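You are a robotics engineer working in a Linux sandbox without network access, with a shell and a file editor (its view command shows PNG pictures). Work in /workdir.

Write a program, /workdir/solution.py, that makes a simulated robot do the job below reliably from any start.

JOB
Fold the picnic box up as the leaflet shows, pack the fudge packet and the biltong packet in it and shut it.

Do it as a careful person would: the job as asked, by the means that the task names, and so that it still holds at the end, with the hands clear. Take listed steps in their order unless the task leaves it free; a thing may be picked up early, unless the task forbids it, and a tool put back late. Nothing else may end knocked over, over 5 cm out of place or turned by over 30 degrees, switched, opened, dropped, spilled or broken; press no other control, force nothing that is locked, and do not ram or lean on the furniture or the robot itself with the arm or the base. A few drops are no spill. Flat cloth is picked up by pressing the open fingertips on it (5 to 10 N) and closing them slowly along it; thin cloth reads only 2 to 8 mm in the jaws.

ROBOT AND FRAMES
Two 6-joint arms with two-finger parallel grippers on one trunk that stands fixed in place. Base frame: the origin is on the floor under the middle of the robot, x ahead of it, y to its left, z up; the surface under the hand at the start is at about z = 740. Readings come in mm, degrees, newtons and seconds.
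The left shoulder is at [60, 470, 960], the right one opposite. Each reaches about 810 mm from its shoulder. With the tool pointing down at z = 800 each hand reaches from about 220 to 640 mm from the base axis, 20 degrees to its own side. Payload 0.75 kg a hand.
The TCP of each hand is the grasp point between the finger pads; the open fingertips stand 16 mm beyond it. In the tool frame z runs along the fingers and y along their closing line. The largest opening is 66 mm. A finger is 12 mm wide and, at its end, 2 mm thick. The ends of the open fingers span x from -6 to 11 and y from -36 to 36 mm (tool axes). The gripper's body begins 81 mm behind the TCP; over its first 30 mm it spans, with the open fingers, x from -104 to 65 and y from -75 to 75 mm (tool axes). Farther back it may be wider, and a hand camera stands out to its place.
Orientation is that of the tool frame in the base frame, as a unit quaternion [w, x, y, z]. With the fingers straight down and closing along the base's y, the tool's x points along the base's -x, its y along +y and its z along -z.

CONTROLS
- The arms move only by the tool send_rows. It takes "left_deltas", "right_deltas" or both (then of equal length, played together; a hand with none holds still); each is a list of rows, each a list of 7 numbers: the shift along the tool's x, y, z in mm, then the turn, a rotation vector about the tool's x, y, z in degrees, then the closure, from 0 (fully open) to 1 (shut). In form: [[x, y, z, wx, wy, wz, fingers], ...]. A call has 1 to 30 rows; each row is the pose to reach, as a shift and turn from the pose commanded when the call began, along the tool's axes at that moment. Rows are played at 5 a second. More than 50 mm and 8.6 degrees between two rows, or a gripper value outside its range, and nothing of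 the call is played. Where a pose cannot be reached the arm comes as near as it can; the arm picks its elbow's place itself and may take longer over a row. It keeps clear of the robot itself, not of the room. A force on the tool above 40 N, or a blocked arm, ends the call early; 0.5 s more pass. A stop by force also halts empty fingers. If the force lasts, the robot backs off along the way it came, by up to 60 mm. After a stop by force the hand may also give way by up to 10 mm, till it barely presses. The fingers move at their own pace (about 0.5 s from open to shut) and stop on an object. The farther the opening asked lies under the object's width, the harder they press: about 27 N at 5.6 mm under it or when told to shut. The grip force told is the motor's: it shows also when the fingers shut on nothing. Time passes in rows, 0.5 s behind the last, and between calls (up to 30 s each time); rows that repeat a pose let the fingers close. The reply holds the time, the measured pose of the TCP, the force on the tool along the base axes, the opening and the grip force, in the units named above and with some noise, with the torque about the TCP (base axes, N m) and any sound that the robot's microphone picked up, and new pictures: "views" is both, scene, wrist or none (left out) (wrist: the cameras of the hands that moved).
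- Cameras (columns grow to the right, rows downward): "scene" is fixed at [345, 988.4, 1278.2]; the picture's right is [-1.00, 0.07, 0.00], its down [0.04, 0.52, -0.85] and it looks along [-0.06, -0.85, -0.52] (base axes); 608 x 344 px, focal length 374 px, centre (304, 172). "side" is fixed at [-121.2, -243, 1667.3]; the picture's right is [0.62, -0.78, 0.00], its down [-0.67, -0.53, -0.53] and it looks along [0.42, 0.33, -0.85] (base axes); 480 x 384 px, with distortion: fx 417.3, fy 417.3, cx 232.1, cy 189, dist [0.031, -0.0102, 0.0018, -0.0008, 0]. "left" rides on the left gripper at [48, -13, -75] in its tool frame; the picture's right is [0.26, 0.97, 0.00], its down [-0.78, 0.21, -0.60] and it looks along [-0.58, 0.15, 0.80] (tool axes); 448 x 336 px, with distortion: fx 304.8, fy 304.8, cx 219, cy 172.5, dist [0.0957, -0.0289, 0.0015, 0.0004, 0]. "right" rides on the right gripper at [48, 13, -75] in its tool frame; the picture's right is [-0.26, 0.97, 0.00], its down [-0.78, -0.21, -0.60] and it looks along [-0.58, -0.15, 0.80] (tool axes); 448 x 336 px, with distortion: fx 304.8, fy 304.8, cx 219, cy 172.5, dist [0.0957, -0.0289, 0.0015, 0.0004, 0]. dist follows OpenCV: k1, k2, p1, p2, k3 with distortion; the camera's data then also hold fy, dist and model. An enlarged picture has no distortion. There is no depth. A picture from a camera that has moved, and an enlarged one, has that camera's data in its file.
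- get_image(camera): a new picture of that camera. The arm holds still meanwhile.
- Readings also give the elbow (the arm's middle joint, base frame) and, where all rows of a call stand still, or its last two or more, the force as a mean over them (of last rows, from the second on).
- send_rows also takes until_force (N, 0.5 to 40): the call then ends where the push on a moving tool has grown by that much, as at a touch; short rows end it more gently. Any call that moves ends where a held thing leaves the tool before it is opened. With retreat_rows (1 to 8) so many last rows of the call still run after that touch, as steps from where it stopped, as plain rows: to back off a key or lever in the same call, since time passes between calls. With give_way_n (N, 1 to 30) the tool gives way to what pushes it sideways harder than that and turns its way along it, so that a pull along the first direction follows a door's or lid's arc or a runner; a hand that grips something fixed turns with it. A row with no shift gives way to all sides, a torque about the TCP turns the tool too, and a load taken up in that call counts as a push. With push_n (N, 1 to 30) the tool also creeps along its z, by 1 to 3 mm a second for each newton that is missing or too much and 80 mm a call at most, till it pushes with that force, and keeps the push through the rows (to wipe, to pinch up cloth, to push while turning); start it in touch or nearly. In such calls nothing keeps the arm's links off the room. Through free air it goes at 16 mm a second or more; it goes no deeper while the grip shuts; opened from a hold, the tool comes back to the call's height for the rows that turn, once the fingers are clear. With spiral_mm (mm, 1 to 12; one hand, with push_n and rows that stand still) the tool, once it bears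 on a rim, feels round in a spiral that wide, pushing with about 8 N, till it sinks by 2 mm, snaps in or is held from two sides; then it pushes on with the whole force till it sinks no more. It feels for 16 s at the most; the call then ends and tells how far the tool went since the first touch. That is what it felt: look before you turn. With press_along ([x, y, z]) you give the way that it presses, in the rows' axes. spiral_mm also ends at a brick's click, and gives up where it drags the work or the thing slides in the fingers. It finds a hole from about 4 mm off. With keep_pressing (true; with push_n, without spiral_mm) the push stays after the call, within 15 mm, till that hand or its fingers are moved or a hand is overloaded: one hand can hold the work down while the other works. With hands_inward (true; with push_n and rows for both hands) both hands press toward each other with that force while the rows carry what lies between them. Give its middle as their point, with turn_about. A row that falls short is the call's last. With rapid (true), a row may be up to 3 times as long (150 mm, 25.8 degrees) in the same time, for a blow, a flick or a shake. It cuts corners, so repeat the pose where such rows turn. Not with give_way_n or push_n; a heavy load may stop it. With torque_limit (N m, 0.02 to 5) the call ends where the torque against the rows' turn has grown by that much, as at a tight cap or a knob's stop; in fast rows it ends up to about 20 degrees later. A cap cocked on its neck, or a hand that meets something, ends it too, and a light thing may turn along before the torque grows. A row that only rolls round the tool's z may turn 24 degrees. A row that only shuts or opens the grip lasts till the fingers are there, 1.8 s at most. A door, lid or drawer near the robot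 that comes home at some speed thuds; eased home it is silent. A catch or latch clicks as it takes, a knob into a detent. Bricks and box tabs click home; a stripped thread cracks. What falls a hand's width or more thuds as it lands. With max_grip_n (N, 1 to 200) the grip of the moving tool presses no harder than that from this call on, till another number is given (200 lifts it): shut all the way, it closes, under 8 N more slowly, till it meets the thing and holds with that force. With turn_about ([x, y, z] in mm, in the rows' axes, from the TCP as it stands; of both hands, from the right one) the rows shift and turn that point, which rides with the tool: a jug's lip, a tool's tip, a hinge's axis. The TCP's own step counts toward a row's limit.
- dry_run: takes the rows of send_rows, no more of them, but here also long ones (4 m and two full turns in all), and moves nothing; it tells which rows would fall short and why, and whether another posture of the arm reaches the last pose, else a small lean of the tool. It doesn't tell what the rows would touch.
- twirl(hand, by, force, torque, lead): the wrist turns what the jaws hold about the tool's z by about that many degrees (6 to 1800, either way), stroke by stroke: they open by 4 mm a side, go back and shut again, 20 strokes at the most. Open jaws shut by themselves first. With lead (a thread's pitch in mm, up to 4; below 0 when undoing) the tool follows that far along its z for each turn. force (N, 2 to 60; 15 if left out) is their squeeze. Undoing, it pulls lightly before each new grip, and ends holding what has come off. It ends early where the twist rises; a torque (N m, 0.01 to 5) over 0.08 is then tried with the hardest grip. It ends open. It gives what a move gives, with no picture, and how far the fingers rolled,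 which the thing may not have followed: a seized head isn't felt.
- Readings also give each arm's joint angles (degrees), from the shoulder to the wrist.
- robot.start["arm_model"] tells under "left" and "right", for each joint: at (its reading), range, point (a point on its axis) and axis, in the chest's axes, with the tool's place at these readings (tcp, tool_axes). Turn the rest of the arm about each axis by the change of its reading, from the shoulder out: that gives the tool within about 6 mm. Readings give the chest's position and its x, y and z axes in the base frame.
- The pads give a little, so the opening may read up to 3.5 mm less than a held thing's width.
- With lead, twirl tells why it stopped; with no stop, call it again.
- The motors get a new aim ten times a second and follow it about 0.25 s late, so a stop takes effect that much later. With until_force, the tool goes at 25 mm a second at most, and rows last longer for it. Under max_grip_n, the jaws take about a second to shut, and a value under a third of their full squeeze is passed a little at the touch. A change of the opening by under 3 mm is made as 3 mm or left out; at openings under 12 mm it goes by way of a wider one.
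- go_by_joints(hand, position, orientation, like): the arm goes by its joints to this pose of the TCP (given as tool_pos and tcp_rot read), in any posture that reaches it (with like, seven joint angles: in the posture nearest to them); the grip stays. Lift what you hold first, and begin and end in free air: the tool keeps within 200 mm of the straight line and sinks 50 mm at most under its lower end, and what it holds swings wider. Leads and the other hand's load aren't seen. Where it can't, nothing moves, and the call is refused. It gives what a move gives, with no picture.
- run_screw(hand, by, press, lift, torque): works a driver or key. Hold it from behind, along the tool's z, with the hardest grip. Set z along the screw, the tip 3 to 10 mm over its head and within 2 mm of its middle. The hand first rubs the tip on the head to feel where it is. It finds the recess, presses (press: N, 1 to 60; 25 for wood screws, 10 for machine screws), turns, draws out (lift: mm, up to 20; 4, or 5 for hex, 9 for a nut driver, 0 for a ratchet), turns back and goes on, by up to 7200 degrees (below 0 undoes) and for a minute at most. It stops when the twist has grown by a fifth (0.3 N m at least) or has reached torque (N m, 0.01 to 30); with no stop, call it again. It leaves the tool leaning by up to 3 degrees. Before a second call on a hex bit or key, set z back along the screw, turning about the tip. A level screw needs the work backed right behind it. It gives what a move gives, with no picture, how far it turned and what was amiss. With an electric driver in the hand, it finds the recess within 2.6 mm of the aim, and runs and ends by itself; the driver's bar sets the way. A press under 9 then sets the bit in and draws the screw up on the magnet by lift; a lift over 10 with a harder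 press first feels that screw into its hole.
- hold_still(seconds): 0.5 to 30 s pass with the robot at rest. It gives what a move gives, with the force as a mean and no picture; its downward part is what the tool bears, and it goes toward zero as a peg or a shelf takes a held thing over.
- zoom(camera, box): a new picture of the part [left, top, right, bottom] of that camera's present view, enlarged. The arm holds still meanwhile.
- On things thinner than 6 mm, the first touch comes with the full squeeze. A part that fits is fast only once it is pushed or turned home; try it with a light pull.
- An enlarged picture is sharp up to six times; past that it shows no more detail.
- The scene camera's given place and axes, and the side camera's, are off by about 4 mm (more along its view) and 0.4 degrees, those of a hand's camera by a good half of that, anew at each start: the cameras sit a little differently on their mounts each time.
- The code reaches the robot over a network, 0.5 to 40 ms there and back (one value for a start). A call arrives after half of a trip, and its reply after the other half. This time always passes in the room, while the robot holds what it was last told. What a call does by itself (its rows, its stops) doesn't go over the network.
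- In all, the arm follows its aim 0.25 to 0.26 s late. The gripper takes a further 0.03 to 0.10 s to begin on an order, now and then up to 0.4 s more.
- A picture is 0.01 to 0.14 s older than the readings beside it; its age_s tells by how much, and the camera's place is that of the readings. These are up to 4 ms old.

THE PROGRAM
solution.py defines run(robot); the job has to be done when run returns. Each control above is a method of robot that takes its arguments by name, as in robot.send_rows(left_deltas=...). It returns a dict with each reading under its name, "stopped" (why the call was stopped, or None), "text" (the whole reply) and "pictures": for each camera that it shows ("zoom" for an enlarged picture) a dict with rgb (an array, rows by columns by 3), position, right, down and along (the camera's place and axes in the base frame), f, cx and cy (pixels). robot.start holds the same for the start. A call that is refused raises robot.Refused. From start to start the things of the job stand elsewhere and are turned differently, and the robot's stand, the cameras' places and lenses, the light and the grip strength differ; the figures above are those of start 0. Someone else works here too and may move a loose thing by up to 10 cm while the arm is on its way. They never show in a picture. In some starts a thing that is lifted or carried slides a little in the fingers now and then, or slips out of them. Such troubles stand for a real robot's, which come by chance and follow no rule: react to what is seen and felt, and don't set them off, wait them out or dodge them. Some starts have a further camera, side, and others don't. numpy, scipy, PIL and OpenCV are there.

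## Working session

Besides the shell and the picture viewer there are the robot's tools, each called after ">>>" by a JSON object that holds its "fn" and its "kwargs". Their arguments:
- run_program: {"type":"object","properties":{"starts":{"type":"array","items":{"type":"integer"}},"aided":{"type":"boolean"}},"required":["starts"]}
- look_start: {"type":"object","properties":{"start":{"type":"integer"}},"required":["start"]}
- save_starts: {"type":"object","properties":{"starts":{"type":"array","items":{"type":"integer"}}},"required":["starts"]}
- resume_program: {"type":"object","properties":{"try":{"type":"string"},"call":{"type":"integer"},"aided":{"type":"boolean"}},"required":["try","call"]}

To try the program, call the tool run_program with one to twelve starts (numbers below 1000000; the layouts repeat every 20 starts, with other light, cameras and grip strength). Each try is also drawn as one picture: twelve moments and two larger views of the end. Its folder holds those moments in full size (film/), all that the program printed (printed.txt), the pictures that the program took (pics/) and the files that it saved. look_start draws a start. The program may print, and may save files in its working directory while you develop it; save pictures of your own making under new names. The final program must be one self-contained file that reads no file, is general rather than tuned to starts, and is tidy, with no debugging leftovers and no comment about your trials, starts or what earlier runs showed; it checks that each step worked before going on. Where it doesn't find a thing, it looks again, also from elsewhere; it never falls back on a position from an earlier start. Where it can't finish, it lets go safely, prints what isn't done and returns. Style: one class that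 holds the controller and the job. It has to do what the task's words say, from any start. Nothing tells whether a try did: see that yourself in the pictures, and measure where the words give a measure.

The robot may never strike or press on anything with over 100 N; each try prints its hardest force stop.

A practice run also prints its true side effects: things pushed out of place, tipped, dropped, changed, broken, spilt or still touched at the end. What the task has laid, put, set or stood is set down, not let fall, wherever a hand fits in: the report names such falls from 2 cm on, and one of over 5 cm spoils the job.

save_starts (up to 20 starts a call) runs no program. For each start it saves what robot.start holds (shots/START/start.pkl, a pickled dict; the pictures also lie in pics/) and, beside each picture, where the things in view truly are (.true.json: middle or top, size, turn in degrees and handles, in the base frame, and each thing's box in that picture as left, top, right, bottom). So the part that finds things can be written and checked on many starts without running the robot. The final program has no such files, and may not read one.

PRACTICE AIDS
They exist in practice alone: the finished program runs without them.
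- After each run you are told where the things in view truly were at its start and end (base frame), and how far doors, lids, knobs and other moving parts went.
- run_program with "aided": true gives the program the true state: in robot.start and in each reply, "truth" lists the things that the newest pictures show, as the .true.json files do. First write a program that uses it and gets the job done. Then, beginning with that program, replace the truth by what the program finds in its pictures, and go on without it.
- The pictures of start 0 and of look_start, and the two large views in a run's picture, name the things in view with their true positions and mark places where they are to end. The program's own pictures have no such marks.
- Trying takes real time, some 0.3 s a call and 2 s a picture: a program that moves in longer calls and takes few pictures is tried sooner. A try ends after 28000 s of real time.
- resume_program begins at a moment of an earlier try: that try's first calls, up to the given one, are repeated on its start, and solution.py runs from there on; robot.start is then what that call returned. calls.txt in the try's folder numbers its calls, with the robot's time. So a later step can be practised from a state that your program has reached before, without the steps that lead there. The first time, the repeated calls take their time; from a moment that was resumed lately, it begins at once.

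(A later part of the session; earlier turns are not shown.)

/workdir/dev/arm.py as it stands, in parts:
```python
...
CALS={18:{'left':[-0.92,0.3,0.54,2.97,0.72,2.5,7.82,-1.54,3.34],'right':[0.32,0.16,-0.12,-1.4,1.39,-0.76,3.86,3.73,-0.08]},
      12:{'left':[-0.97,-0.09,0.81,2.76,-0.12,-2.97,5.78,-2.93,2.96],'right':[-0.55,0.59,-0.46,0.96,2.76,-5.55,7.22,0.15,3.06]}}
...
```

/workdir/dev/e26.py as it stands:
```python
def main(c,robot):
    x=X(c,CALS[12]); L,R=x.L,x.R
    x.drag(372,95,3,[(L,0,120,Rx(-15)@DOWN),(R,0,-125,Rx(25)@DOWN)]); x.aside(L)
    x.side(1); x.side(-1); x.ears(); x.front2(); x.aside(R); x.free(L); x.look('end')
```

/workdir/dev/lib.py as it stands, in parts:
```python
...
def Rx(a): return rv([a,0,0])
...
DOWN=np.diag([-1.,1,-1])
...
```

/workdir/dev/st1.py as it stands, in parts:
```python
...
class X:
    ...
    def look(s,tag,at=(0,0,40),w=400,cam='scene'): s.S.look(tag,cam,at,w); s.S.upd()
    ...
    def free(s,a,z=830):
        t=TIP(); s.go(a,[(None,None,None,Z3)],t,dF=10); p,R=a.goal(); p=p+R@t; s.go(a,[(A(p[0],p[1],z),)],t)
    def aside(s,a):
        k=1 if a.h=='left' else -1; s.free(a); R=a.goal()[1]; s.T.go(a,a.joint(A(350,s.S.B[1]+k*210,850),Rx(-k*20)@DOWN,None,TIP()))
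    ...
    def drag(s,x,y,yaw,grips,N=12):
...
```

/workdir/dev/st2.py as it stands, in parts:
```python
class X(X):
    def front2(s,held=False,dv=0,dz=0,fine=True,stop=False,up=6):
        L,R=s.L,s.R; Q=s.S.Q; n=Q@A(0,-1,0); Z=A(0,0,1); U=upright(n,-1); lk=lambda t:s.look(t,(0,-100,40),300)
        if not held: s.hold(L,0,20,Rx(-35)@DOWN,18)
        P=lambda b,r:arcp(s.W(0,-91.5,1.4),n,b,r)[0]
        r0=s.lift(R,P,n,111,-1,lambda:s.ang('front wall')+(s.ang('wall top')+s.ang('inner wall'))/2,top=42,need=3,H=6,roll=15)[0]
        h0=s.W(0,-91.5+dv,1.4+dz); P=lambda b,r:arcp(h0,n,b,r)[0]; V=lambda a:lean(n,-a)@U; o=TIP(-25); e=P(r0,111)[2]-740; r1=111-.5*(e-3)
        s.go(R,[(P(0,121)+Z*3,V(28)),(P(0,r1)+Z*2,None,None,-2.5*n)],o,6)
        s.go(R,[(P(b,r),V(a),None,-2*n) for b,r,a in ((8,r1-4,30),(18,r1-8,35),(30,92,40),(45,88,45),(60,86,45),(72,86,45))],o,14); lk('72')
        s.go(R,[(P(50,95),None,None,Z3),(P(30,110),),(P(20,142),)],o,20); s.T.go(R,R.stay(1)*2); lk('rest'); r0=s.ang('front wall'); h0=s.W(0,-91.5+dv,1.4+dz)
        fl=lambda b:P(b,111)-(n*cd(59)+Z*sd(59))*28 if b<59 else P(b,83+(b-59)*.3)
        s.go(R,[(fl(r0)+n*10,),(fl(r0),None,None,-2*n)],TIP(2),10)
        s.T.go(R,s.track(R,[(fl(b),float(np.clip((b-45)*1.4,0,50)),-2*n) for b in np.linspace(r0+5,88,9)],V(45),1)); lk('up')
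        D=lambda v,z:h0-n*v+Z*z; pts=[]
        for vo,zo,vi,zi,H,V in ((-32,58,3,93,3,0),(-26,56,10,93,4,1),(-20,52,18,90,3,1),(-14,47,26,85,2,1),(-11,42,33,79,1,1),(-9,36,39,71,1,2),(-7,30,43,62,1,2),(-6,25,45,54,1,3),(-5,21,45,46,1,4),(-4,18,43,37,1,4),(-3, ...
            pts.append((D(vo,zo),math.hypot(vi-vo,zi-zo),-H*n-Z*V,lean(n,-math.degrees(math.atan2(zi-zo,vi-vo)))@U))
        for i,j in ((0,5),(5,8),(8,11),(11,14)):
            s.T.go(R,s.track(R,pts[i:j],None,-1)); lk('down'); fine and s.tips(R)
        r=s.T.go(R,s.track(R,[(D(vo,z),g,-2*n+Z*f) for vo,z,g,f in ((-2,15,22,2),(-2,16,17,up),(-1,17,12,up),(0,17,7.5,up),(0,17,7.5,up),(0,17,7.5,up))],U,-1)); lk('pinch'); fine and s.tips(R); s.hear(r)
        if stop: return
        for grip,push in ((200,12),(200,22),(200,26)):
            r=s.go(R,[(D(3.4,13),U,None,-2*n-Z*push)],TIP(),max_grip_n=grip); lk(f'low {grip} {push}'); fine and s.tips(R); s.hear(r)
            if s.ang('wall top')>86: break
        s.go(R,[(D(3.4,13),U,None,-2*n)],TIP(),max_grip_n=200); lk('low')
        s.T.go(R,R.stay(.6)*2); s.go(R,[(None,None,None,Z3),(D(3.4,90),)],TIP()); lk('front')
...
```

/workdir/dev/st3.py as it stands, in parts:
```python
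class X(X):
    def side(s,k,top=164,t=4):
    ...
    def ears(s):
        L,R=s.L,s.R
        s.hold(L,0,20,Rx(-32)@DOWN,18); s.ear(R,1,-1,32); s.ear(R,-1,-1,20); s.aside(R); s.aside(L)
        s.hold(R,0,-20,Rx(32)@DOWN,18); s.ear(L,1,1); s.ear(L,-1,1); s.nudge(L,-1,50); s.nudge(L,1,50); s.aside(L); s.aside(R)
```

```bash
cd /workdir; cat dev/kin.py; cat dev/vis.py; cat dev/tail.py; cat dev/e4.py dev/cal.py dev/tab.py dev/an.py
```

```text
SH={'left':A(60,470,960),'right':A(60,-470,960)}
SG={'left':A(-1,1,1,-1,1,-1),'right':A(1,1,1,1,1,1)}
UP=A(60,0,300); FORE=300.; HAND=200.
def joints_of(r,h): return np.array(r[h+'_joint angles'],float)[[0,1,3,4,5,6]]*SG[h]
def fk(h,q,full=False):
    R1=Rz(q[0]); R2=R1@Ry(q[1]); e=SH[h]+R2@UP
    R3=R2@Ry(q[2]); w=e+R3@A(0,0,FORE)
    R4=R3@Rz(q[3]); R5=R4@Ry(q[4]); R6=R5@Rz(q[5])
    p=w+R6@A(0,0,HAND)
    if not full: return p,R6
    ax=[A(0,0,1),R1[:,1],R1[:,1],R3[:,2],R4[:,1],R5[:,2]]; pt=[SH[h],SH[h],e,w,w,w]
    J=np.array([np.r_[np.cross(a,p-o),a] for a,o in zip(ax,pt)]).T
    return p,R6,J,e,w
def ik(h,p,R):
    w=p-R[:,2]*HAND-SH[h]
    q0=math.degrees(math.atan2(w[1],w[0])); r=math.hypot(w[0],w[1]); d=math.hypot(r,w[2]); L=math.hypot(60,300)
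    cb=(d*d-L*L-FORE*FORE)/(2*L*FORE)
    if abs(cb)>1: return None
    b=math.acos(cb); a=math.atan2(r,w[2])-math.atan2(FORE*math.sin(b),L+FORE*math.cos(b))
    off=math.atan2(60,300); q1=math.degrees(a-off); q2=math.degrees(b+off)
    M=(Rz(q0)@Ry(q1+q2)).T@R
    q4=math.degrees(math.acos(np.clip(M[2,2],-1,1)))
    q3=math.degrees(math.atan2(M[1,2],M[0,2])); q5=math.degrees(math.atan2(M[2,1],-M[2,0]))
    return A(q0,q1,q2,q3,q4,q5)
LIM=np.array([[-175,175],[-104,70],[2,178],[-175,175],[-105,126],[-175,175]],float)
def qcmd(c,h): return ik(h,*c.cmd[h])
def jpath(c,h,qs,g=None,mm=35,deg=7):
    q0=qcmd(c,h); out=[]; g=c.g[h] if g is None else g
    for q1 in qs:
        n=1
        while True:
            P=[fk(h,q0+(q1-q0)*i/n) for i in range(n+1)]
            if all(np.linalg.norm(a[0]-b[0])<=mm and np.linalg.norm(lg(a[1].T@b[1]))<=deg for a,b in zip(P,P[1:])): break
            n+=1
        out+=[(p,R,g) for p,R in P[1:]]; q0=q1
    return out
import cv2
TH=2.8
def mir(P): return [(-u,v) for u,v in P][::-1]
def flipv(P): return [(u,-v) for u,v in P][::-1]
_side=[(86.5,-88.3),(139.7,-88.3),(139.7,88.3),(86.5,88.3)]
_ear=[(89.5,88.2),(137.7,88.2),(137.7,128),(127.7,147.5),(89.5,147.5)]
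_wing=[(82.2,151),(90,152.5),(99.5,158.5),(109,169),(118,183),(126.7,200),(126.7,293),(82.2,310.5)]
PAN={ # parent, hinge point, hinge axis, outline (ccw)
 'base':(None,(0,0),(1,0),[(-86.5,-91.5),(86.5,-91.5),(86.5,91.7),(-86.5,91.7)]),
 'right side':('base',(86.5,0),(0,-1),_side),
 'left side':('base',(-86.5,0),(0,1),mir(_side)),
 'right back ear':('right side',(0,88.2),(1,0),_ear),
 'left back ear':('left side',(0,88.2),(1,0),mir(_ear)),
 'right front ear':('right side',(0,-88.2),(-1,0),flipv(_ear)),
 'left front ear':('left side',(0,-88.2),(-1,0),mir(flipv(_ear))),
 'front wall':('base',(0,-91.5),(-1,0),[(-88,-144.5),(88,-144.5),(88,-91.5),(-88,-91.5)]),
 'wall top':('front wall',(0,-144.5),(-1,0),[(-84,-151.3),(84,-151.3),(84,-144.5),(-84,-144.5)]),
 'inner wall':('wall top',(0,-151.3),(-1,0),[(-81.5,-202.5),(-66,-202.5),(-63.5,-205.3),(-32.5,-205.3),(-30,-202.5),(30,-202.5),(32.5,-205.3),(63.5,-205.3),(66,-202.5),(81.5,-202.5),(83.7,-151.3),(-83.7,-151.3)]),
 'back wall':('base',(0,91.7),(1,0),[(-86.5,91.7),(86.5,91.7),(86.5,144.7),(-86.5,144.7)]),
 'lid':('back wall',(0,144.7),(1,0),[(-82.2,144.7),(82.2,144.7),(82.2,318.1),(-82.2,318.1)]),
 'right lid wing':('lid',(82.2,0),(0,-1),_wing),
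 'left lid wing':('lid',(-82.2,0),(0,1),mir(_wing)),
 'lid flap':('lid',(0,318.1),(1,0),[(-77.5,318.1),(77.5,318.1),(65.7,361.5),(-65.7,361.5)]),
}
def poses(ang):
    T={}
    for n,(par,p,a,_) in PAN.items():
        if par is None: T[n]=(np.eye(3),A(0,0,TH/2)); continue
        R0,t0=T[par]; R=rv(A(*a,0)*ang.get(n,0.)); o=A(*p,0)
        T[n]=(R0@R,t0+R0@(o-R@o))
    return T
def project(cam,Pc):
    x=Pc[...,0]/Pc[...,2]; y=Pc[...,1]/Pc[...,2]
    if 'dist' in cam:
        k1,k2,p1,p2,k3=cam['dist']; r2=np.minimum(x*x+y*y,1.5); s=1+k1*r2+k2*r2*r2+k3*r2**3
        x,y=x*s+2*p1*x*y+p2*(r2+2*x*x),y*s+p1*(r2+2*y*y)+2*p2*x*y
    return np.stack([cam['cx']-.5+cam['f']*x,cam['cy']-.5+cam.get('fy',cam['f'])*y],-1)
def camRt(cam):
    M=np.stack([cam['right'],cam['down'],cam['along']],1); U,_,V=np.linalg.svd(M)
    return U@V,np.array(cam['position'],float)
def draw(cam,Rc,tc,ang,scale=2,img=None,col=(0,0,255)):
    if img is None: img=cv2.resize(cam['rgb'],None,fx=scale,fy=scale,interpolation=cv2.INTER_CUBIC)
    T=poses(ang)
    for n,(_,_,_,poly) in PAN.items():
        R,t=T[n]; P=np.c_[np.array(poly),np.full(len(poly),TH/2)]@R.T+t
        for a,b in zip(P,np.roll(P,-1,0)):
            Pc=(np.linspace(a,b,12)-tc)@Rc
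            ok=(Pc[:,2]>10)&(np.hypot(Pc[:,0],Pc[:,1])<1.2*Pc[:,2])
            if ok.sum()>1: cv2.polylines(img,[((project(cam,Pc[ok])+.5)*scale*8-4).astype(np.int32)],False,col,1,cv2.LINE_AA,3)
    return img
def flat_samples(step=5):
    m=np.zeros((6200,3200),np.uint8); out=[]
    polys=[np.array(v[3],float) for v in PAN.values()]
    def inside(p): return any(cv2.pointPolygonTest(P.astype('f'),(float(p[0]),float(p[1])),False)>=0 for P in polys)
    for P in polys:
        for a,b in zip(P,np.roll(P,-1,0)):
            L=np.linalg.norm(b-a)
            if L<8: continue
            d=(b-a)/L; n=A(d[1],-d[0])
            for s in np.arange(3,L-2.9,step):
                p=a+d*s
                if not inside(p+n*1) and not inside(p+n*7): out.append(np.r_[p,d,n])
    return np.array(out)
FS=flat_samples()
def fit_flat(cam,Rc,tc,sig_t=15.,sig_r=5.,verbose=False):
    rgb=cv2.GaussianBlur(cam['rgb'].astype('f'),(0,0),0.8)
    S=rgb.sum(2); F=(rgb[...,0]-rgb[...,1])/(S+40); hh,ww=S.shape
    R0,t0=Rc.copy(),tc.copy()
    P=np.c_[FS[:,:2],np.full(len(FS),TH)]; D=np.c_[FS[:,2:4],0*FS[:,0]]; N=np.c_[FS[:,4:6],0*FS[:,0]]
    for rng in (60,40,25,12,6,4,4):
        Pp=P.copy(); vis=((tc-P)*N).sum(1)>0; Pp[vis,2]=TH/2
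        Pc=(Pp-tc)@Rc; ok=(Pc[:,2]>20)&(np.hypot(Pc[:,0],Pc[:,1])<1.0*Pc[:,2])
        Pp,Pc=Pp[ok],Pc[ok]; x=project(cam,Pc); d=project(cam,Pc+D[ok]@Rc)-x; d/=np.linalg.norm(d,axis=1)[:,None]
        n=np.c_[d[:,1],-d[:,0]]; n*=np.sign(((project(cam,Pc+N[ok]@Rc)-x)*n).sum(1))[:,None]
        s=np.arange(-rng-6,rng+6.1,.5); X=(x[:,None]+s[None,:,None]*n[:,None]).astype('f')
        f=cv2.remap(F,X[...,0],X[...,1],cv2.INTER_LINEAR,borderValue=np.nan); br=cv2.remap(S,X[...,0],X[...,1],cv2.INTER_LINEAR,borderValue=0)
        g=f[:,9:-15]-f[:,15:-9]; wide=f[:,:-24]-f[:,24:]
        good=(br[:,:-24]>130)&(br[:,24:]>100)&(wide>0.05)&(f[:,:-24]<0.16)
        g=np.where(good&np.isfinite(g),g,0); k=(g*np.exp(-(s[12:-12]/rng/1.5)**2)).argmax(1); i=np.arange(len(k))
        sel=g[i,k]>0.02; e=s[12:-12][k]
        if sel.sum()<8: return Rc,tc,0,9,None
        Pp,n,tgt=Pp[sel],n[sel],(x+e[:,None]*n)[sel]
        for it in range(6):
            res=lambda R,t:((project(cam,(Pp-t)@R)-tgt)*n).sum(1)
            r=res(Rc,tc); J=np.stack([(res(Rc,tc+e*.01)-r)/.01 for e in np.eye(3)]+[(res(rv(e*.01)@Rc,tc)-r)/.01 for e in np.eye(3)],1)
            sc=max(0.7,rng/4/(1+it*.5)); w=1/(1+(r/sc)**2)**2/sc**2*0.3
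            pr=np.r_[tc-t0,lg(Rc@R0.T)]; Wp=np.diag([1/sig_t**2]*3+[1/sig_r**2]*3)
            Hs=J.T@(J*w[:,None])+Wp; dx=-np.linalg.solve(Hs,J.T@(w*r)+Wp@pr)
            tc=tc+dx[:3]; Rc=rv(dx[3:])@Rc
    inl=np.abs(r)<1.5
    return Rc,tc,int(inl.sum()),float(np.sqrt(np.mean(r[inl]**2))) if inl.any() else 9,(Pp[inl],n[inl],tgt[inl])
def run(robot):
    import traceback, contextlib
    c=Ctl(robot)
    with open('out.txt','w') as f, contextlib.redirect_stdout(f):
        try: main(c,robot)
        except Exception: traceback.print_exc(file=f)
        finally: c.save()
def main(c,robot):
    b=c.truth['picnic box']; B=A(*b['centre']); B[2]=740
    q={'left':ik('left',A(340,200,840),Rx(-25)@DOWN),'right':ik('right',A(340,0,840),Rx(35)@DOWN)}
    c.play({h:jpath(c,h,[q[h]]) for h in H})
    st=A(1,-1,1,1,1,1)
    for d in list(np.arange(.25,2.1,.25))+list(np.arange(1.75,-2.1,-.25))+[0,2,4,0,-3,0]:
        c.play({h:jpath(c,h,[q[h]+d*st]) for h in H}); c.log[-1]['tag']='hys'
    for k in range(4):
        c.note(robot.hold_still(seconds=2)); c.log[-1].update(tag='hys',cmd=dict(c.cmd))
    rng=np.random.default_rng(1)
    c.play({'right':jpath(c,'right',[ik('right',A(330,-300,1000),DOWN)])})
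    for h,sg in (('left',1),('right',-1)):
        if h=='right': c.play({'left':jpath(c,'left',[ik('left',A(330,400,1000),DOWN)])})
        for yaw in (-90,0,90):
          k=0
          while k<7:
            p=A(rng.uniform(280,380),B[1]+rng.uniform(-100,200) if h=='left' else B[1]+rng.uniform(-170,0),rng.uniform(860,960))
            R=Rx(-sg*rng.uniform(0,40))@Ry(rng.uniform(0,30))@Rz(yaw+rng.uniform(-20,20))@DOWN
            qq=ik(h,p,R)
            if qq is None or (np.abs(qq[[3,5]])>160).any() or qq[4]<15 or qq[2]<25 or qq[1]>65: continue
            cp=p+R@A(48,0,-75); al=R@A(-.58,-.15*-sg,.8); hit=cp+al*(740-cp[2])/al[2]-B
            if abs(hit[0])>110 or not -190<hit[1]<300: continue
            k+=1
            P=jpath(c,h,[qq],g=0); c.play({h:P+[P[-1]]*2},views='wrist')
    c.save()
for f in ('lib','kin','vis'): exec(open(f'dev/{f}.py').read())
from scipy.optimize import least_squares
import sys
np.set_printoptions(precision=2)
SIG=np.r_[1,1,1,3,3,3, 10,10,10, 2.5,2.5,2.5, .25,.25,.25]
for run in sys.argv[1:]:
    L=pickle.load(open(f'runs/{run}/log.pkl','rb'))
    tr={t['name']:t for t in L[0]['truth']}; B=A(*tr['picnic box']['centre']); B[2]=740
    d=A(*tr['picnic box lid']['centre'])-A(*tr['picnic box wall top']['centre']); Q=Rz(np.degrees(np.arctan2(-d[0],d[1])))
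    for h in H:
        obs=[]
        for r in L[1:]:
            if h not in r.get('pictures',{}): continue
            cam=r['pictures'][h]
            Rw,tw=camRt(cam); R0,t0=Q.T@Rw,Q.T@(tw-B)
            R,t,n,rms,M=fit_flat(cam,R0,t0)
            if n<25: continue
            p,Rt=A(*r[h+'_tool_pos']),q2R(r[h+'_tcp_rot']); q=ik(h,p,Rt)
            obs.append((cam,q,Rt.T@Rw,Rt.T@(tw-p),M))
        def res(z,sel):
            out=[]
            for cam,q,Rm,tm,(P,n,tgt) in sel:
                p,R=fk(h,q+z[:6]); p=p+z[6:9]
                Rc=Q.T@R@Rm@rv(z[12:15]); tc=Q.T@(p+R@(tm+z[9:12])-B)
                out.append(((project(cam,(P-tc)@Rc)-tgt)*n).sum(1)*.4)
            return np.concatenate(out+[z/SIG])
        z=least_squares(res,np.zeros(15),args=(obs,),loss='soft_l1').x
        print(run,h,z.round(2).tolist(),np.sqrt(np.mean(res(z,obs)[:-15]**2))/.4, 'mount sd',np.std([o[3] for o in obs],0))
        p0=A(*L[0][h+'_tool_pos']); q=ik(h,p0,q2R(L[0][h+'_tcp_rot'])); print('   err at start pose',fk(h,q+z[:6])[0]+z[6:9]-p0)
        for k in range(3):
            z2=least_squares(res,np.zeros(15),args=(obs[k::3],),loss='soft_l1').x
            print('   subset',[ (fk(h,q+z2[:6])[0]+z2[6:9]-fk(h,q+z[:6])[0]-z[6:9]) for q in (ik(h,A(340,50,760),Rx(-30 if h=='left' else 30)@Rz(a)@DOWN) for a in (0,90))])
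import pickle,sys,numpy as np
for run in sys.argv[1:]:
    L=pickle.load(open(f'/workdir/runs/{run}/log.pkl','rb')); c0=L[0].get('call0',0)
    for i,r in enumerate(L):
        T={t['name'][11:]:t for t in r.get('truth',[]) or []}
        if 'time' in r and all(k in T for k in ('front wall','wall top','inner wall')) and T['inner wall']['now']>60:
            a=np.radians(np.cumsum([T[k]['now'] for k in ('front wall','wall top','inner wall')])); l=np.array([53,6.8,54])
            print(run,i+c0,[T[k]['now'] for k in ('front wall','wall top','inner wall','left side','right side','left front ear','right front ear') if k in T],'v %.2f z %.2f'%(-(l*np.cos(a)).sum(),1.4+(l*np.sin(a)).sum()),r['right_finger_gap'],r['right_grasp_force'])
import sys
for f in ('lib','kin','vis','arm'): exec(open(f'/workdir/dev/{f}.py').read())
run,h,side,i0,i1=sys.argv[1],sys.argv[2],int(sys.argv[3]),int(sys.argv[4]),int(sys.argv[5])
L=pickle.load(open(f'/workdir/runs/{run}/log.pkl','rb')); cal=A(*CALS[int(run.split('start')[1])][h]); c0=L[0].get('call0',0)
for i,r in enumerate(L):
    for t in r.get('truth',[]) or []:
        if t['name']=='picnic box': B=A(*t['centre'][:2],740); Q=Rz(t['yaw'])
    if i0<=i+c0<=i1 and h+'_tool_pos' in r and 'two' in r and r['two']:
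        q=ik(h,A(*r[h+'_tool_pos']),q2R(r[h+'_tcp_rot'])); p,R=fk(h,q+cal[:6]); g=r[h+'_finger_gap']; qg=A(*r['two'][h][0]); pg,Rg=fk(h,qg+cal[:6])
        print(i+c0,r['time'],'tip',Q.T@(p+cal[6:]+R@TIP(side*g/2)-B),'goal',Q.T@(pg+cal[6:]+Rg@TIP(side*g/2)-B),'ff',Q.T@A(*r['two'][h][4]),'F',Q.T@A(*r[h+'_force']),'gf',r[h+'_grasp_force'],'z',Q.T@R[:,2]*57.3,g)
```

```bash
cd /workdir; sed -i 's/stop=False,up=6/stop=False,up=9/' dev/st2.py; dev/mk dev/arm.py dev/prim.py dev/st1.py dev/st2.py dev/st3.py dev/e26.py
```

```text
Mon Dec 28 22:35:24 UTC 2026
```

>>> {"fn": "run_program", "kwargs": {"starts": [12], "aided": true}}

```text
start 12: the program ran to its end; ended at 80 s after 55 calls; force stops 0; side effects: picnic is still touched; picture: runs/042_start12/film.png
truly, at the start (base frame, mm): picnic box middle [375.0, 124.0, 741.0], turned 8.0 degrees; fudge packet middle [304.0, -193.0, 751.0], turned -94.0 degrees; picnic box inside top [375.0, 126.0, 743.0], turned 8.0 degrees; biltong packet middle [424.0, -258.0, 751.0], turned 177.0 degrees; picnic box left side middle [263.0, 109.0, 741.0], turned to 0.0 degrees (shut 90.0, open 0.0); picnic box front wall middle [391.0, 7.0, 741.0], turned to -0.0 degrees (shut 90.0, open 0.0); picnic box left front ear middle [279.0, -7.0, 741.0], turned to -0.0 degrees (shut 90.0, open 0.0); picnic box wall top middle [395.0, -22.0, 741.0], turned to -0.0 degrees (shut 90.0, open 0.0); picnic box inner wall middle [399.0, -52.0, 741.0], turned to -0.0 degrees (shut 90.0, open 0.0); picnic box right side middle [487.0, 140.0, 741.0], turned to 0.0 degrees (shut 90.0, open 0.0); picnic box back wall middle [359.0, 242.0, 741.0], turned to -0.0 degrees (shut 90.0, open 0.0); picnic box right front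 ear middle [503.0, 23.0, 741.0], turned to -0.0 degrees (shut 90.0, open 0.0); picnic box left back ear middle [247.0, 225.0, 741.0], turned to 0.0 degrees (shut 90.0, open 0.0); picnic box right back ear middle [471.0, 256.0, 741.0], turned to 0.0 degrees (shut 90.0, open 0.0); picnic box lid middle [344.0, 354.0, 741.0], turned to 0.0 degrees (shut 90.0, open 0.0); soap mould leaflet middle [676.0, -126.0, 873.0], turned 90.0 degrees
truly, at the end (base frame, mm): picnic box middle [373.0, 100.0, 741.0], turned 5.0 degrees; fudge packet middle [304.0, -193.0, 751.0], turned -94.0 degrees; picnic box inside top [373.0, 102.0, 743.0], turned 5.0 degrees; biltong packet middle [424.0, -258.0, 751.0], turned 177.0 degrees; picnic box right side middle [459.0, 107.0, 768.0], turned to 91.2 degrees (shut 90.0, open 0.0); picnic box left side middle [260.0, 91.0, 742.0], turned to 0.1 degrees (shut 90.0, open 0.0); picnic box left back ear middle [251.0, 208.0, 742.0], turned to 0.0 degrees (shut 90.0, open 0.0); picnic box right front ear middle [488.0, 0.0, 768.0], turned to -43.4 degrees (shut 90.0, open 0.0); picnic box front wall middle [383.0, -18.0, 742.0], turned to 0.0 degrees (shut 90.0, open 0.0); picnic box right back ear middle [470.0, 218.0, 768.0], turned to -43.4 degrees (shut 90.0, open 0.0); picnic box back wall middle [363.0, 218.0, 742.0], turned to 0.0 degrees (shut 90.0, open 0.0); picnic box wall top middle [385.0, -48.0, 742.0], turned to 0.1 degrees (shut 90.0, open 0.0); picnic box left front ear middle [270.0, -26.0, 742.0], turned to 0.0 degrees (shut 90.0, open 0.0); picnic box inner wall middle [387.0, -77.0, 742.0], turned to -0.0 degrees (shut 90.0, open 0.0); picnic box left lid wing middle [251.0, 326.0, 742.0], turned to 0.0 degrees (shut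 90.0, open 0.0); picnic box lid middle [354.0, 331.0, 742.0], turned to -0.0 degrees (shut 90.0, open 0.0)
truly, parts that move: picnic box left side turns from 90 (shut) to 0 (open) degrees: 0 at the start, 0 to 0.1 on the way, 0.1 at the end; picnic box front wall turns from 90 (shut) to 0 (open) degrees: -0 at the start, -0 to -0 on the way, 0 at the end; picnic box left front ear turns from 90 (shut) to 0 (open) degrees: -0 at the start, -0 to -0 on the way, 0 at the end; picnic box wall top turns from 90 (shut) to 0 (open) degrees: -0 at the start, -0 to 0.1 on the way, 0.1 at the end; picnic box inner wall turns from 90 (shut) to 0 (open) degrees: -0 at the start, -0 to -0 on the way, -0 at the end; picnic box right side turns from 90 (shut) to 0 (open) degrees: 0 at the start, 0 to 161.3 on the way, 91.2 at the end; picnic box back wall turns from 90 (shut) to 0 (open) degrees: -0 at the start, -0 to -0 on the way, 0 at the end; picnic box right front ear turns from 90 (shut) to 0 (open) degrees: -0 at the start, -78.9 to -0 on the way, -43.4 at the end
```

```bash
cd /workdir; dev/show 3 0.7
```

```text
   drag 0 32.96144140419706 [array([357.9, 243.6, 744. ]), array([391.8,   0.4, 742.5])]
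   drag 1 3.499703745422571 [array([365.4, 219.1, 744. ]), array([377.8, -31.2, 742.7])]
[11] dragged t=14.3  [374.0, 99.0, 742.0] 4.0 0
   stroke from 0.0 to 40: off -20.0 gf 0.1 tip [108.2  31.6  27.9]
[25] lift t=35.1 rs:5 [373.0, 100.0, 741.0] 4.0 0
   stroke from 4.7 to 40: off 1.4 gf 4.0 tip [129.6  46.   28.5]
[30] lift t=41.7 rs:15 [373.0, 100.0, 741.0] 4.0 0
   stroke from 14.6 to 60: off -4.8 gf 2.6 tip [109.5  42.6  35.9]
   high by 10.2
[35] deep t=49.5 rs:147 rfe:-26 rbe:-26 [373.0, 100.0, 741.0] 5.0 0
    left +y [33.4 41.9 25.8] -y [54.  41.7 24.8] F [ 8.6 -1.5 23.5] T [ -3.9 -34.8   4. ] gap 20.7 gf 2.6 dq [-0.2  0.7  0.5 -1.  -0.2  0.8]
   high by 6.8
[37] deep t=50.2 rs:153 rfe:-47 rbe:-47 [373.0, 100.0, 741.0] 5.0 0
    left +y [31.1 42.  22.5] -y [52.  41.8 21.4] F [ 8.7 -1.5 23.4] T [ -8.3 -27.4  -5. ] gap 20.9 gf 2.6 dq [-0.1  0.5  0.6 -1.  -0.3  0.9]
   high by 1.4
[39] deep t=51.0 rs:161 rfe:-78 rbe:-78 [373.0, 100.0, 741.0] 5.0 0
    left +y [27.8 41.9 17.2] -y [49.4 41.7 16. ] F [13.7 -6.9 21.9] T [  0.6 -41.2  12. ] gap 21.6 gf 5.2 dq [ 0.2  0.   0.3 -1.   0.1  1. ]
[41] over 164 4 t=55.5 rs:161 rfe:-79 rbe:-79 [373.0, 100.0, 741.0] 5.0 0
[49] rest t=68.7 rs:91 rbe:-43 [374.0, 101.0, 742.0] 5.0 0
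Traceback (most recent call last):
  File "solution.py", line 560, in run
    try: main(c,robot)
         ~~~~^^^^^^^^^
  File "solution.py", line 555, in main
    x.side(1); x.side(-1); x.ears(); x.front2(); x.aside(R); x.free(L); x.look('end')
               ~~~~~~^^^^
  File "solution.py", line 527, in side
    r,o,Rh=s.lift(L,P,n,53.2,-k,lambda:s.ang(name),G=58 if k>0 else 66,roll=4 if k>0 else 2); s.stroke(L,P,n,53.2,o,r,60)
           ~~~~~~^^^^^^^^^^^^^^^^^^^^^^^^^^^^^^^^^^^^^^^^^^^^^^^^^^^^^^^^^^^^^^^^^^^^^^^^^^^
  File "solution.py", line 406, in lift
    s.stroke(a,P,n,Ln,o,r,top,H)
    ~~~~~~~~^^^^^^^^^^^^^^^^^^^^
  File "solution.py", line 396, in stroke
    s.go(a,[(out+Z*(z+3),),(out+Z*z,None,None,(0,0,-3 if z<.5 else 0))],o,5)
    ~~~~^^^^^^^^^^^^^^^^^^^^^^^^^^^^^^^^^^^^^^^^^^^^^^^^^^^^^^^^^^^^^^^^^^^^
  File "solution.py", line 351, in go
    def go(s,a,wps,pt=Z3,mm=25,deg=6,dF=5,**kw): return s.T.go(a,a.line(wps,pt,mm,deg,dF),**kw)
                                                        ~~~~~~^^^^^^^^^^^^^^^^^^^^^^^^^^^^^^^^^
  File "solution.py", line 283, in go
    def go(s,a,path,**kw): return s.run(**{a.h[0].upper():path},**kw)
                                  ~~~~~^^^^^^^^^^^^^^^^^^^^^^^^^^^^^^
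  File "solution.py", line 280, in run
    if 'reach' in k or 'short' in k or 'clear' in k: raise RuntimeError(f'{k} {r[k]}')
                                                     ^^^^^^^^^^^^^^^^^^^^^^^^^^^^^^^^^
RuntimeError: left hand out of reach, approached as far as the arm can row 2 (row 2: the arm would meet the robot's body; short by 5.0 mm and 0.0 degrees)
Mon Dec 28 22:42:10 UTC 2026
```

View /workdir/dev/m.png

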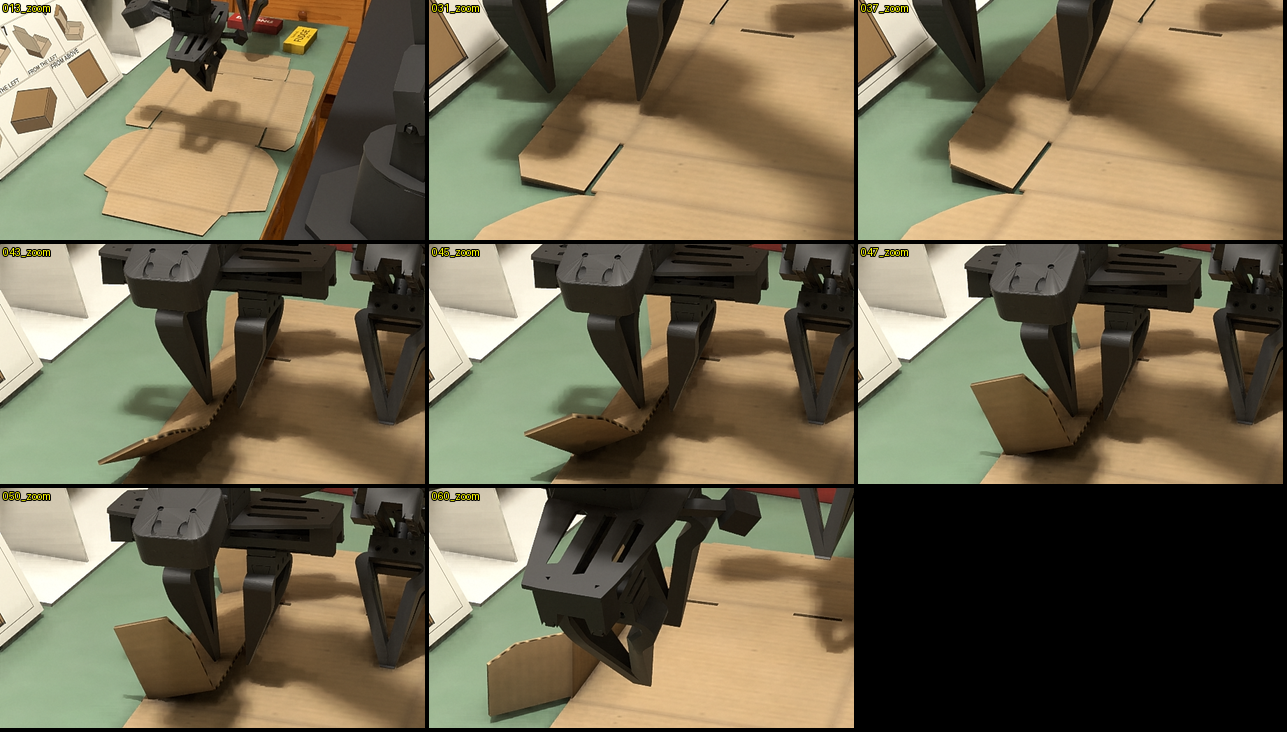

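```bash
cd /workdir; cat > dev/e27.py <<'E'
def main(c,robot):
    x=X(c,CALS[12]); L,R=x.L,x.R
    x.drag(385,95,2,[(L,0,120,Rx(-15)@DOWN),(R,0,-125,Rx(25)@DOWN)]); x.aside(L)
    x.side(-1); x.ears(); x.front2(); x.aside(R); x.free(L); x.look('end')
E
tail -8 runs/042_start12/calls.txt; dev/rs 042_start12 49 dev/arm.py dev/prim.py dev/st1.py dev/st2.py dev/st3.py dev/e27.py
```

```text
48 68.7 s send_rows
49 68.8 s zoom
50 70.2 s send_rows
51 71.5 s send_rows
52 73.6 s send_rows
53 77.6 s send_rows
54 79.1 s send_rows
55 80.0 s send_rows
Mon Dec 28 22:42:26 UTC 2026
```

>>> {"fn": "resume_program", "kwargs": {"try": "042_start12", "call": 49, "aided": true}}

```text
start 12: the program ran to its end; ended at 307 s after 159 calls; force stops 0; side effects: none; picture: runs/043_start12/film.png
truly, at the start (base frame, mm): picnic box middle [375.0, 124.0, 741.0], turned 8.0 degrees; fudge packet middle [304.0, -193.0, 751.0], turned -94.0 degrees; picnic box inside top [375.0, 126.0, 743.0], turned 8.0 degrees; biltong packet middle [424.0, -258.0, 751.0], turned 177.0 degrees; picnic box left side middle [263.0, 109.0, 741.0], turned to 0.0 degrees (shut 90.0, open 0.0); picnic box front wall middle [391.0, 7.0, 741.0], turned to -0.0 degrees (shut 90.0, open 0.0); picnic box left front ear middle [279.0, -7.0, 741.0], turned to -0.0 degrees (shut 90.0, open 0.0); picnic box wall top middle [395.0, -22.0, 741.0], turned to -0.0 degrees (shut 90.0, open 0.0); picnic box inner wall middle [399.0, -52.0, 741.0], turned to -0.0 degrees (shut 90.0, open 0.0); picnic box right side middle [487.0, 140.0, 741.0], turned to 0.0 degrees (shut 90.0, open 0.0); picnic box back wall middle [359.0, 242.0, 741.0], turned to -0.0 degrees (shut 90.0, open 0.0); picnic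 box right front ear middle [503.0, 23.0, 741.0], turned to -0.0 degrees (shut 90.0, open 0.0); picnic box left back ear middle [247.0, 225.0, 741.0], turned to 0.0 degrees (shut 90.0, open 0.0); picnic box right back ear middle [471.0, 256.0, 741.0], turned to 0.0 degrees (shut 90.0, open 0.0); picnic box lid middle [344.0, 354.0, 741.0], turned to 0.0 degrees (shut 90.0, open 0.0); soap mould leaflet middle [676.0, -126.0, 873.0], turned 90.0 degrees
truly, at the end (base frame, mm): picnic box middle [386.0, 95.0, 742.0], turned 3.0 degrees; fudge packet middle [304.0, -193.0, 751.0], turned -94.0 degrees; picnic box inside top [386.0, 97.0, 743.0], turned 3.0 degrees; biltong packet middle [424.0, -258.0, 751.0], turned 177.0 degrees; picnic box right back ear middle [439.0, 180.0, 767.0], turned to 102.8 degrees (shut 90.0, open 0.0); picnic box left back ear middle [325.0, 177.0, 767.0], turned to 96.2 degrees (shut 90.0, open 0.0); picnic box left side middle [300.0, 91.0, 768.0], turned to 91.4 degrees (shut 90.0, open 0.0); picnic box right side middle [472.0, 99.0, 768.0], turned to 91.4 degrees (shut 90.0, open 0.0); picnic box wall top middle [392.0, -29.0, 786.0], turned to 53.8 degrees (shut 90.0, open 0.0); picnic box back wall middle [380.0, 213.0, 741.0], turned to -0.0 degrees (shut 90.0, open 0.0); picnic box inner wall middle [391.0, -7.0, 805.0], turned to 38.6 degrees (shut 90.0, open 0.0); picnic box left front ear middle [334.0, 4.0, 767.0], turned to 89.5 degrees (shut 90.0, open 0.0); picnic box right front ear middle [447.0, 10.0, 767.0], turned to 89.5 degrees (shut 90.0, open 0.0); picnic box front wall middle [392.0, -13.0, 762.0], turned to 51.0 degrees (shut 90.0, open 0.0); picnic box lid middle [375.0, 326.0, 741.0], turned to 0.0 degrees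 (shut 90.0, open 0.0); picnic box left lid wing middle [272.0, 324.0, 742.0], turned to 0.0 degrees (shut 90.0, open 0.0)
truly, parts that move: picnic box left side turns from 90 (shut) to 0 (open) degrees: 0 at the start, 0 to 162 on the way, 91.4 at the end; picnic box front wall turns from 90 (shut) to 0 (open) degrees: -0 at the start, -0 to 90.8 on the way, 51 at the end; picnic box left front ear turns from 90 (shut) to 0 (open) degrees: -0 at the start, -78.9 to 172 on the way, 89.5 at the end; picnic box wall top turns from 90 (shut) to 0 (open) degrees: -0 at the start, -1.4 to 97.7 on the way, 53.8 at the end; picnic box inner wall turns from 90 (shut) to 0 (open) degrees: -0 at the start, -1.3 to 76.6 on the way, 38.6 at the end; picnic box right side turns from 90 (shut) to 0 (open) degrees: 0 at the start, 0 to 161.3 on the way, 91.4 at the end; picnic box back wall turns from 90 (shut) to 0 (open) degrees: -0 at the start, -0 to -0 on the way, -0 at the end; picnic box right front ear turns from 90 (shut) to 0 (open) degrees: -0 at the start, -78.9 to 172 on the way, 89.5 at the end
```

```bash
cd /workdir; dev/show 4 0.55 20; python3 dev/tab.py 043_start12
```

```text
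   drag 0 17.839791122975864 [array([365.2, 219.2, 744. ]), array([384.9, -22.6, 742.4])]
   drag 1 3.7611195304296117 [array([378.4, 214.1, 743.8]), array([390.3, -28.6, 742.4])]
   drag 2 0.8612436503557542 [array([382.1, 213.9, 744. ]), array([390.5, -28.7, 742.5])]
[61] dragged t=82.2 rs:91 rfe:-43 rbe:-43 [385.0, 96.0, 742.0] 3.0 0
   stroke from 0.1 to 40: off -11.3 gf 0.0 tip [-116.9   42.6   36.7]
[75] lift t=102.7 ls:11 rs:91 rfe:-43 rbe:-43 [385.0, 96.0, 741.0] 3.0 0
   stroke from 11.0 to 60: off -8.8 gf 0.8 tip [-105.6   40.7   40.1]
   high by 9.5
[80] deep t=110.6 ls:151 lfe:-40 rs:91 rfe:-43 lbe:-39 rbe:-43 [384.0, 95.0, 741.0] 3.0 0
    left +y [-48.  43.  24.] -y [-26.   42.7  25. ] F [-14.7   9.7  30. ] T [  6.1  61.8 -20. ] gap 22.0 gf 5.8 dq [ 0.3  1.1 -0.4 -0.4 -0.5  0. ]
   high by 2.6
[82] deep t=111.4 ls:162 lfe:-79 rs:91 rfe:-43 lbe:-79 rbe:-43 [384.0, 95.0, 741.0] 3.0 0
    left +y [-44.6  43.   17.2] -y [-23.4  42.9  18.1] F [-11.9   8.8  26. ] T [-13.1  38.7 -13. ] gap 21.3 gf 4.2 dq [-0.   0.5 -0.4 -0.6  0.2  0. ]
   high by 2.4
[84] deep t=112.1 ls:162 lfe:-79 rs:91 rfe:-43 lbe:-79 rbe:-43 [385.0, 95.0, 741.0] 3.0 0
    left +y [-45.7  43.1  17. ] -y [-23.9  42.9  18. ] F [-10.4   4.4  29.6] T [ -3.9  60.3 -23. ] gap 21.8 gf 4.8 dq [-0.1  0.5 -0.3 -0.6  0.2  0. ]
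[87] over 164 4 t=117.4 ls:162 lfe:-79 rs:91 rfe:-43 lbe:-79 rbe:-43 [385.0, 95.0, 741.0] 3.0 0
[95] rest t=129.9 ls:94 rs:91 rfe:-43 lbe:-44 rbe:-43 [385.0, 95.0, 742.0] 3.0 0
[106] flat t=156.3 ls:94 lfe:-44 rs:88 rfe:172 lbe:-44 rbe:-43 [386.0, 95.0, 741.0] 3.0 0
   gap 8.1 12.7
[108] right front ear t=158.4 ls:94 lfe:-44 rs:89 rfe:102 lbe:-44 rbe:-43 [386.0, 95.0, 741.0] 3.0 0
[116] flat t=173.3 ls:91 lfe:172 rs:89 rfe:102 lbe:-44 rbe:-43 [386.0, 95.0, 741.0] 3.0 0
   gap 7.5 27.4
[118] left front ear t=175.4 ls:90 lfe:96 rs:89 rfe:102 lbe:-44 rbe:-43 [386.0, 95.0, 741.0] 3.0 0
[135] flat t=216.0 ls:90 lfe:96 rs:91 rfe:102 lbe:-44 rbe:172 [385.0, 95.0, 741.0] 3.0 0
   gap 7.5 12.6
[137] right back ear t=218.2 ls:90 lfe:96 rs:92 rfe:102 lbe:-44 rbe:103 [385.0, 95.0, 741.0] 3.0 0
[145] flat t=233.1 ls:89 lfe:96 rs:92 rfe:102 lbe:172 rbe:103 [385.0, 95.0, 741.0] 3.0 0
   gap 7.3 27.1
[147] left back ear t=235.3 ls:89 lfe:96 rs:92 rfe:102 lbe:96 rbe:103 [385.0, 95.0, 741.0] 3.0 0
[151] pushed t=244.3 ls:92 lfe:96 rs:92 rfe:102 lbe:96 rbe:103 [385.0, 95.0, 741.0] 3.0 0
[153] nudge t=245.7 ls:92 lfe:96 rs:92 rfe:102 lbe:96 rbe:103 [385.0, 95.0, 741.0] 3.0 0
[157] pushed t=250.1 ls:92 lfe:96 rs:92 rfe:102 lbe:96 rbe:103 [385.0, 95.0, 741.0] 3.0 0
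[159] nudge t=251.4 ls:92 lfe:96 rs:92 rfe:102 lbe:96 rbe:103 [385.0, 95.0, 741.0] 3.0 0
   stroke from 0.05 to 42: off -17.6 gf 0.1 tip [  -8.9 -157.4   78. ]
[175] lift t=276.0 ls:92 fw:6 lfe:96 wt:-1 iw:-1 rs:92 rfe:102 lbe:96 rbe:103 [386.0, 95.0, 741.0] 3.0 0
[178] 72 t=280.5 ls:92 fw:68 lfe:96 wt:7 iw:6 rs:92 rfe:102 lbe:96 rbe:103 [386.0, 95.0, 741.0] 3.0 0
[181] rest t=283.4 ls:92 fw:30 lfe:96 wt:2 iw:1 rs:92 rfe:102 lbe:96 rbe:103 [386.0, 95.0, 741.0] 3.0 0
[184] up t=287.4 ls:92 fw:87 lfe:96 wt:5 iw:4 rs:92 rfe:102 lbe:96 rbe:103 [386.0, 95.0, 741.0] 3.0 0
[186] down t=289.5 ls:92 fw:91 lfe:100 wt:42 iw:13 rs:92 rfe:102 lbe:96 rbe:103 [386.0, 95.0, 741.0] 3.0 0
    right +y [ -0.9 -54.9  81.5] -y [ -0.5 -99.6  43.7] F [-5.1 -5.7  3.3] T [ 9.7 -6.5  6. ] gap 58.5 gf 0.1 dq [-0.4 -0.   0.2  0.   0.5  0. ]
[188] down t=290.6 ls:92 fw:91 lfe:97 wt:66 iw:27 rs:92 rfe:102 lbe:96 rbe:103 [386.0, 95.0, 741.0] 3.0 0
    right +y [ -0.4 -45.1  55.8] -y [ -0.4 -95.8  26.7] F [-2.4 -5.7  5.4] T [15.   0.2  4. ] gap 58.5 gf 0.1 dq [-0.  -0.1  0.2 -0.4 -0.   0.3]
[190] down t=291.8 ls:91 fw:91 lfe:98 wt:79 iw:46 rs:91 rfe:98 lbe:96 rbe:103 [386.0, 95.0, 741.0] 3.0 0
    right +y [  1.5 -52.5  33.9] -y [  1.3 -92.3  21.1] F [-4.2 -6.6  8. ] T [0.2 4.  3. ] gap 41.8 gf 1.3 dq [ 0.2  0.2  0.1 -0.6 -0.   0.4]
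STOPPED stopped in row 3 (right hand): the held thing left the tool; the commanded pose is now the
[193] down t=294.6 ls:91 fw:90 lfe:92 wt:98 iw:55 rs:91 rfe:92 lbe:96 rbe:103 [386.0, 95.0, 741.0] 3.0 0
    right +y [  1.5 -64.1  17.2] -y [  1.6 -91.6  16.3] F [5.  0.2 5.6] T [-26.6   8.4   5. ] gap 27.5 gf 4.4 dq [ 0.2 -0.1  0.1 -0.7  0.6  0.7]
[195] pinch t=296.3 ls:91 fw:89 lfe:90 wt:94 iw:66 rs:91 rfe:90 lbe:96 rbe:103 [386.0, 95.0, 741.0] 3.0 0
    right +y [  1.8 -71.   17.4] -y [  1.8 -92.3  16.7] F [  9.2   9.7 -11.3] T [ 19.2 -16.  -21. ] gap 21.3 gf 23.2 dq [ 0.1 -0.3  0.3 -1.   1.4  0.5]
[197] low 200 12 t=297.9 ls:91 fw:89 lfe:90 wt:90 iw:72 rs:91 rfe:90 lbe:96 rbe:103 [386.0, 95.0, 741.0] 3.0 0
    right +y [  1.6 -71.7  17. ] -y [  1.6 -91.9  16.3] F [-1.  -3.5 14.1] T [ 38.6  -8.  -18. ] gap 20.2 gf 25.9 dq [ 0.2  0.3 -0.1 -1.2  1.5  0.6]
[199] low t=299.0 ls:91 fw:89 lfe:90 wt:87 iw:77 rs:91 rfe:90 lbe:96 rbe:103 [386.0, 95.0, 741.0] 3.0 0
[202] front t=301.5 ls:91 fw:51 lfe:90 wt:54 iw:39 rs:91 rfe:90 lbe:96 rbe:103 [386.0, 95.0, 741.0] 3.0 0
[208] end t=307.0 ls:91 fw:51 lfe:90 wt:54 iw:39 rs:91 rfe:90 lbe:96 rbe:103 [386.0, 95.0, 742.0] 3.0 0
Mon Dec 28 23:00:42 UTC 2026
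043_start12 194 [88.9, 94.5, 66.2, 91.4, 91.4, 89.6, 89.6] v 24.59 z 3.37 21.3 23.2
043_start12 196 [88.8, 90.4, 72.2, 91.4, 91.4, 89.6, 89.6] v 22.91 z 3.30 20.2 25.9
043_start12 198 [88.8, 87.3, 76.6, 91.4, 91.4, 89.6, 89.6] v 21.73 z 3.29 19.4 23.4
043_start12 200 [88.2, 86.0, 68.1, 91.4, 91.4, 89.6, 89.6] v 30.20 z 7.25 26.8 1.3
```

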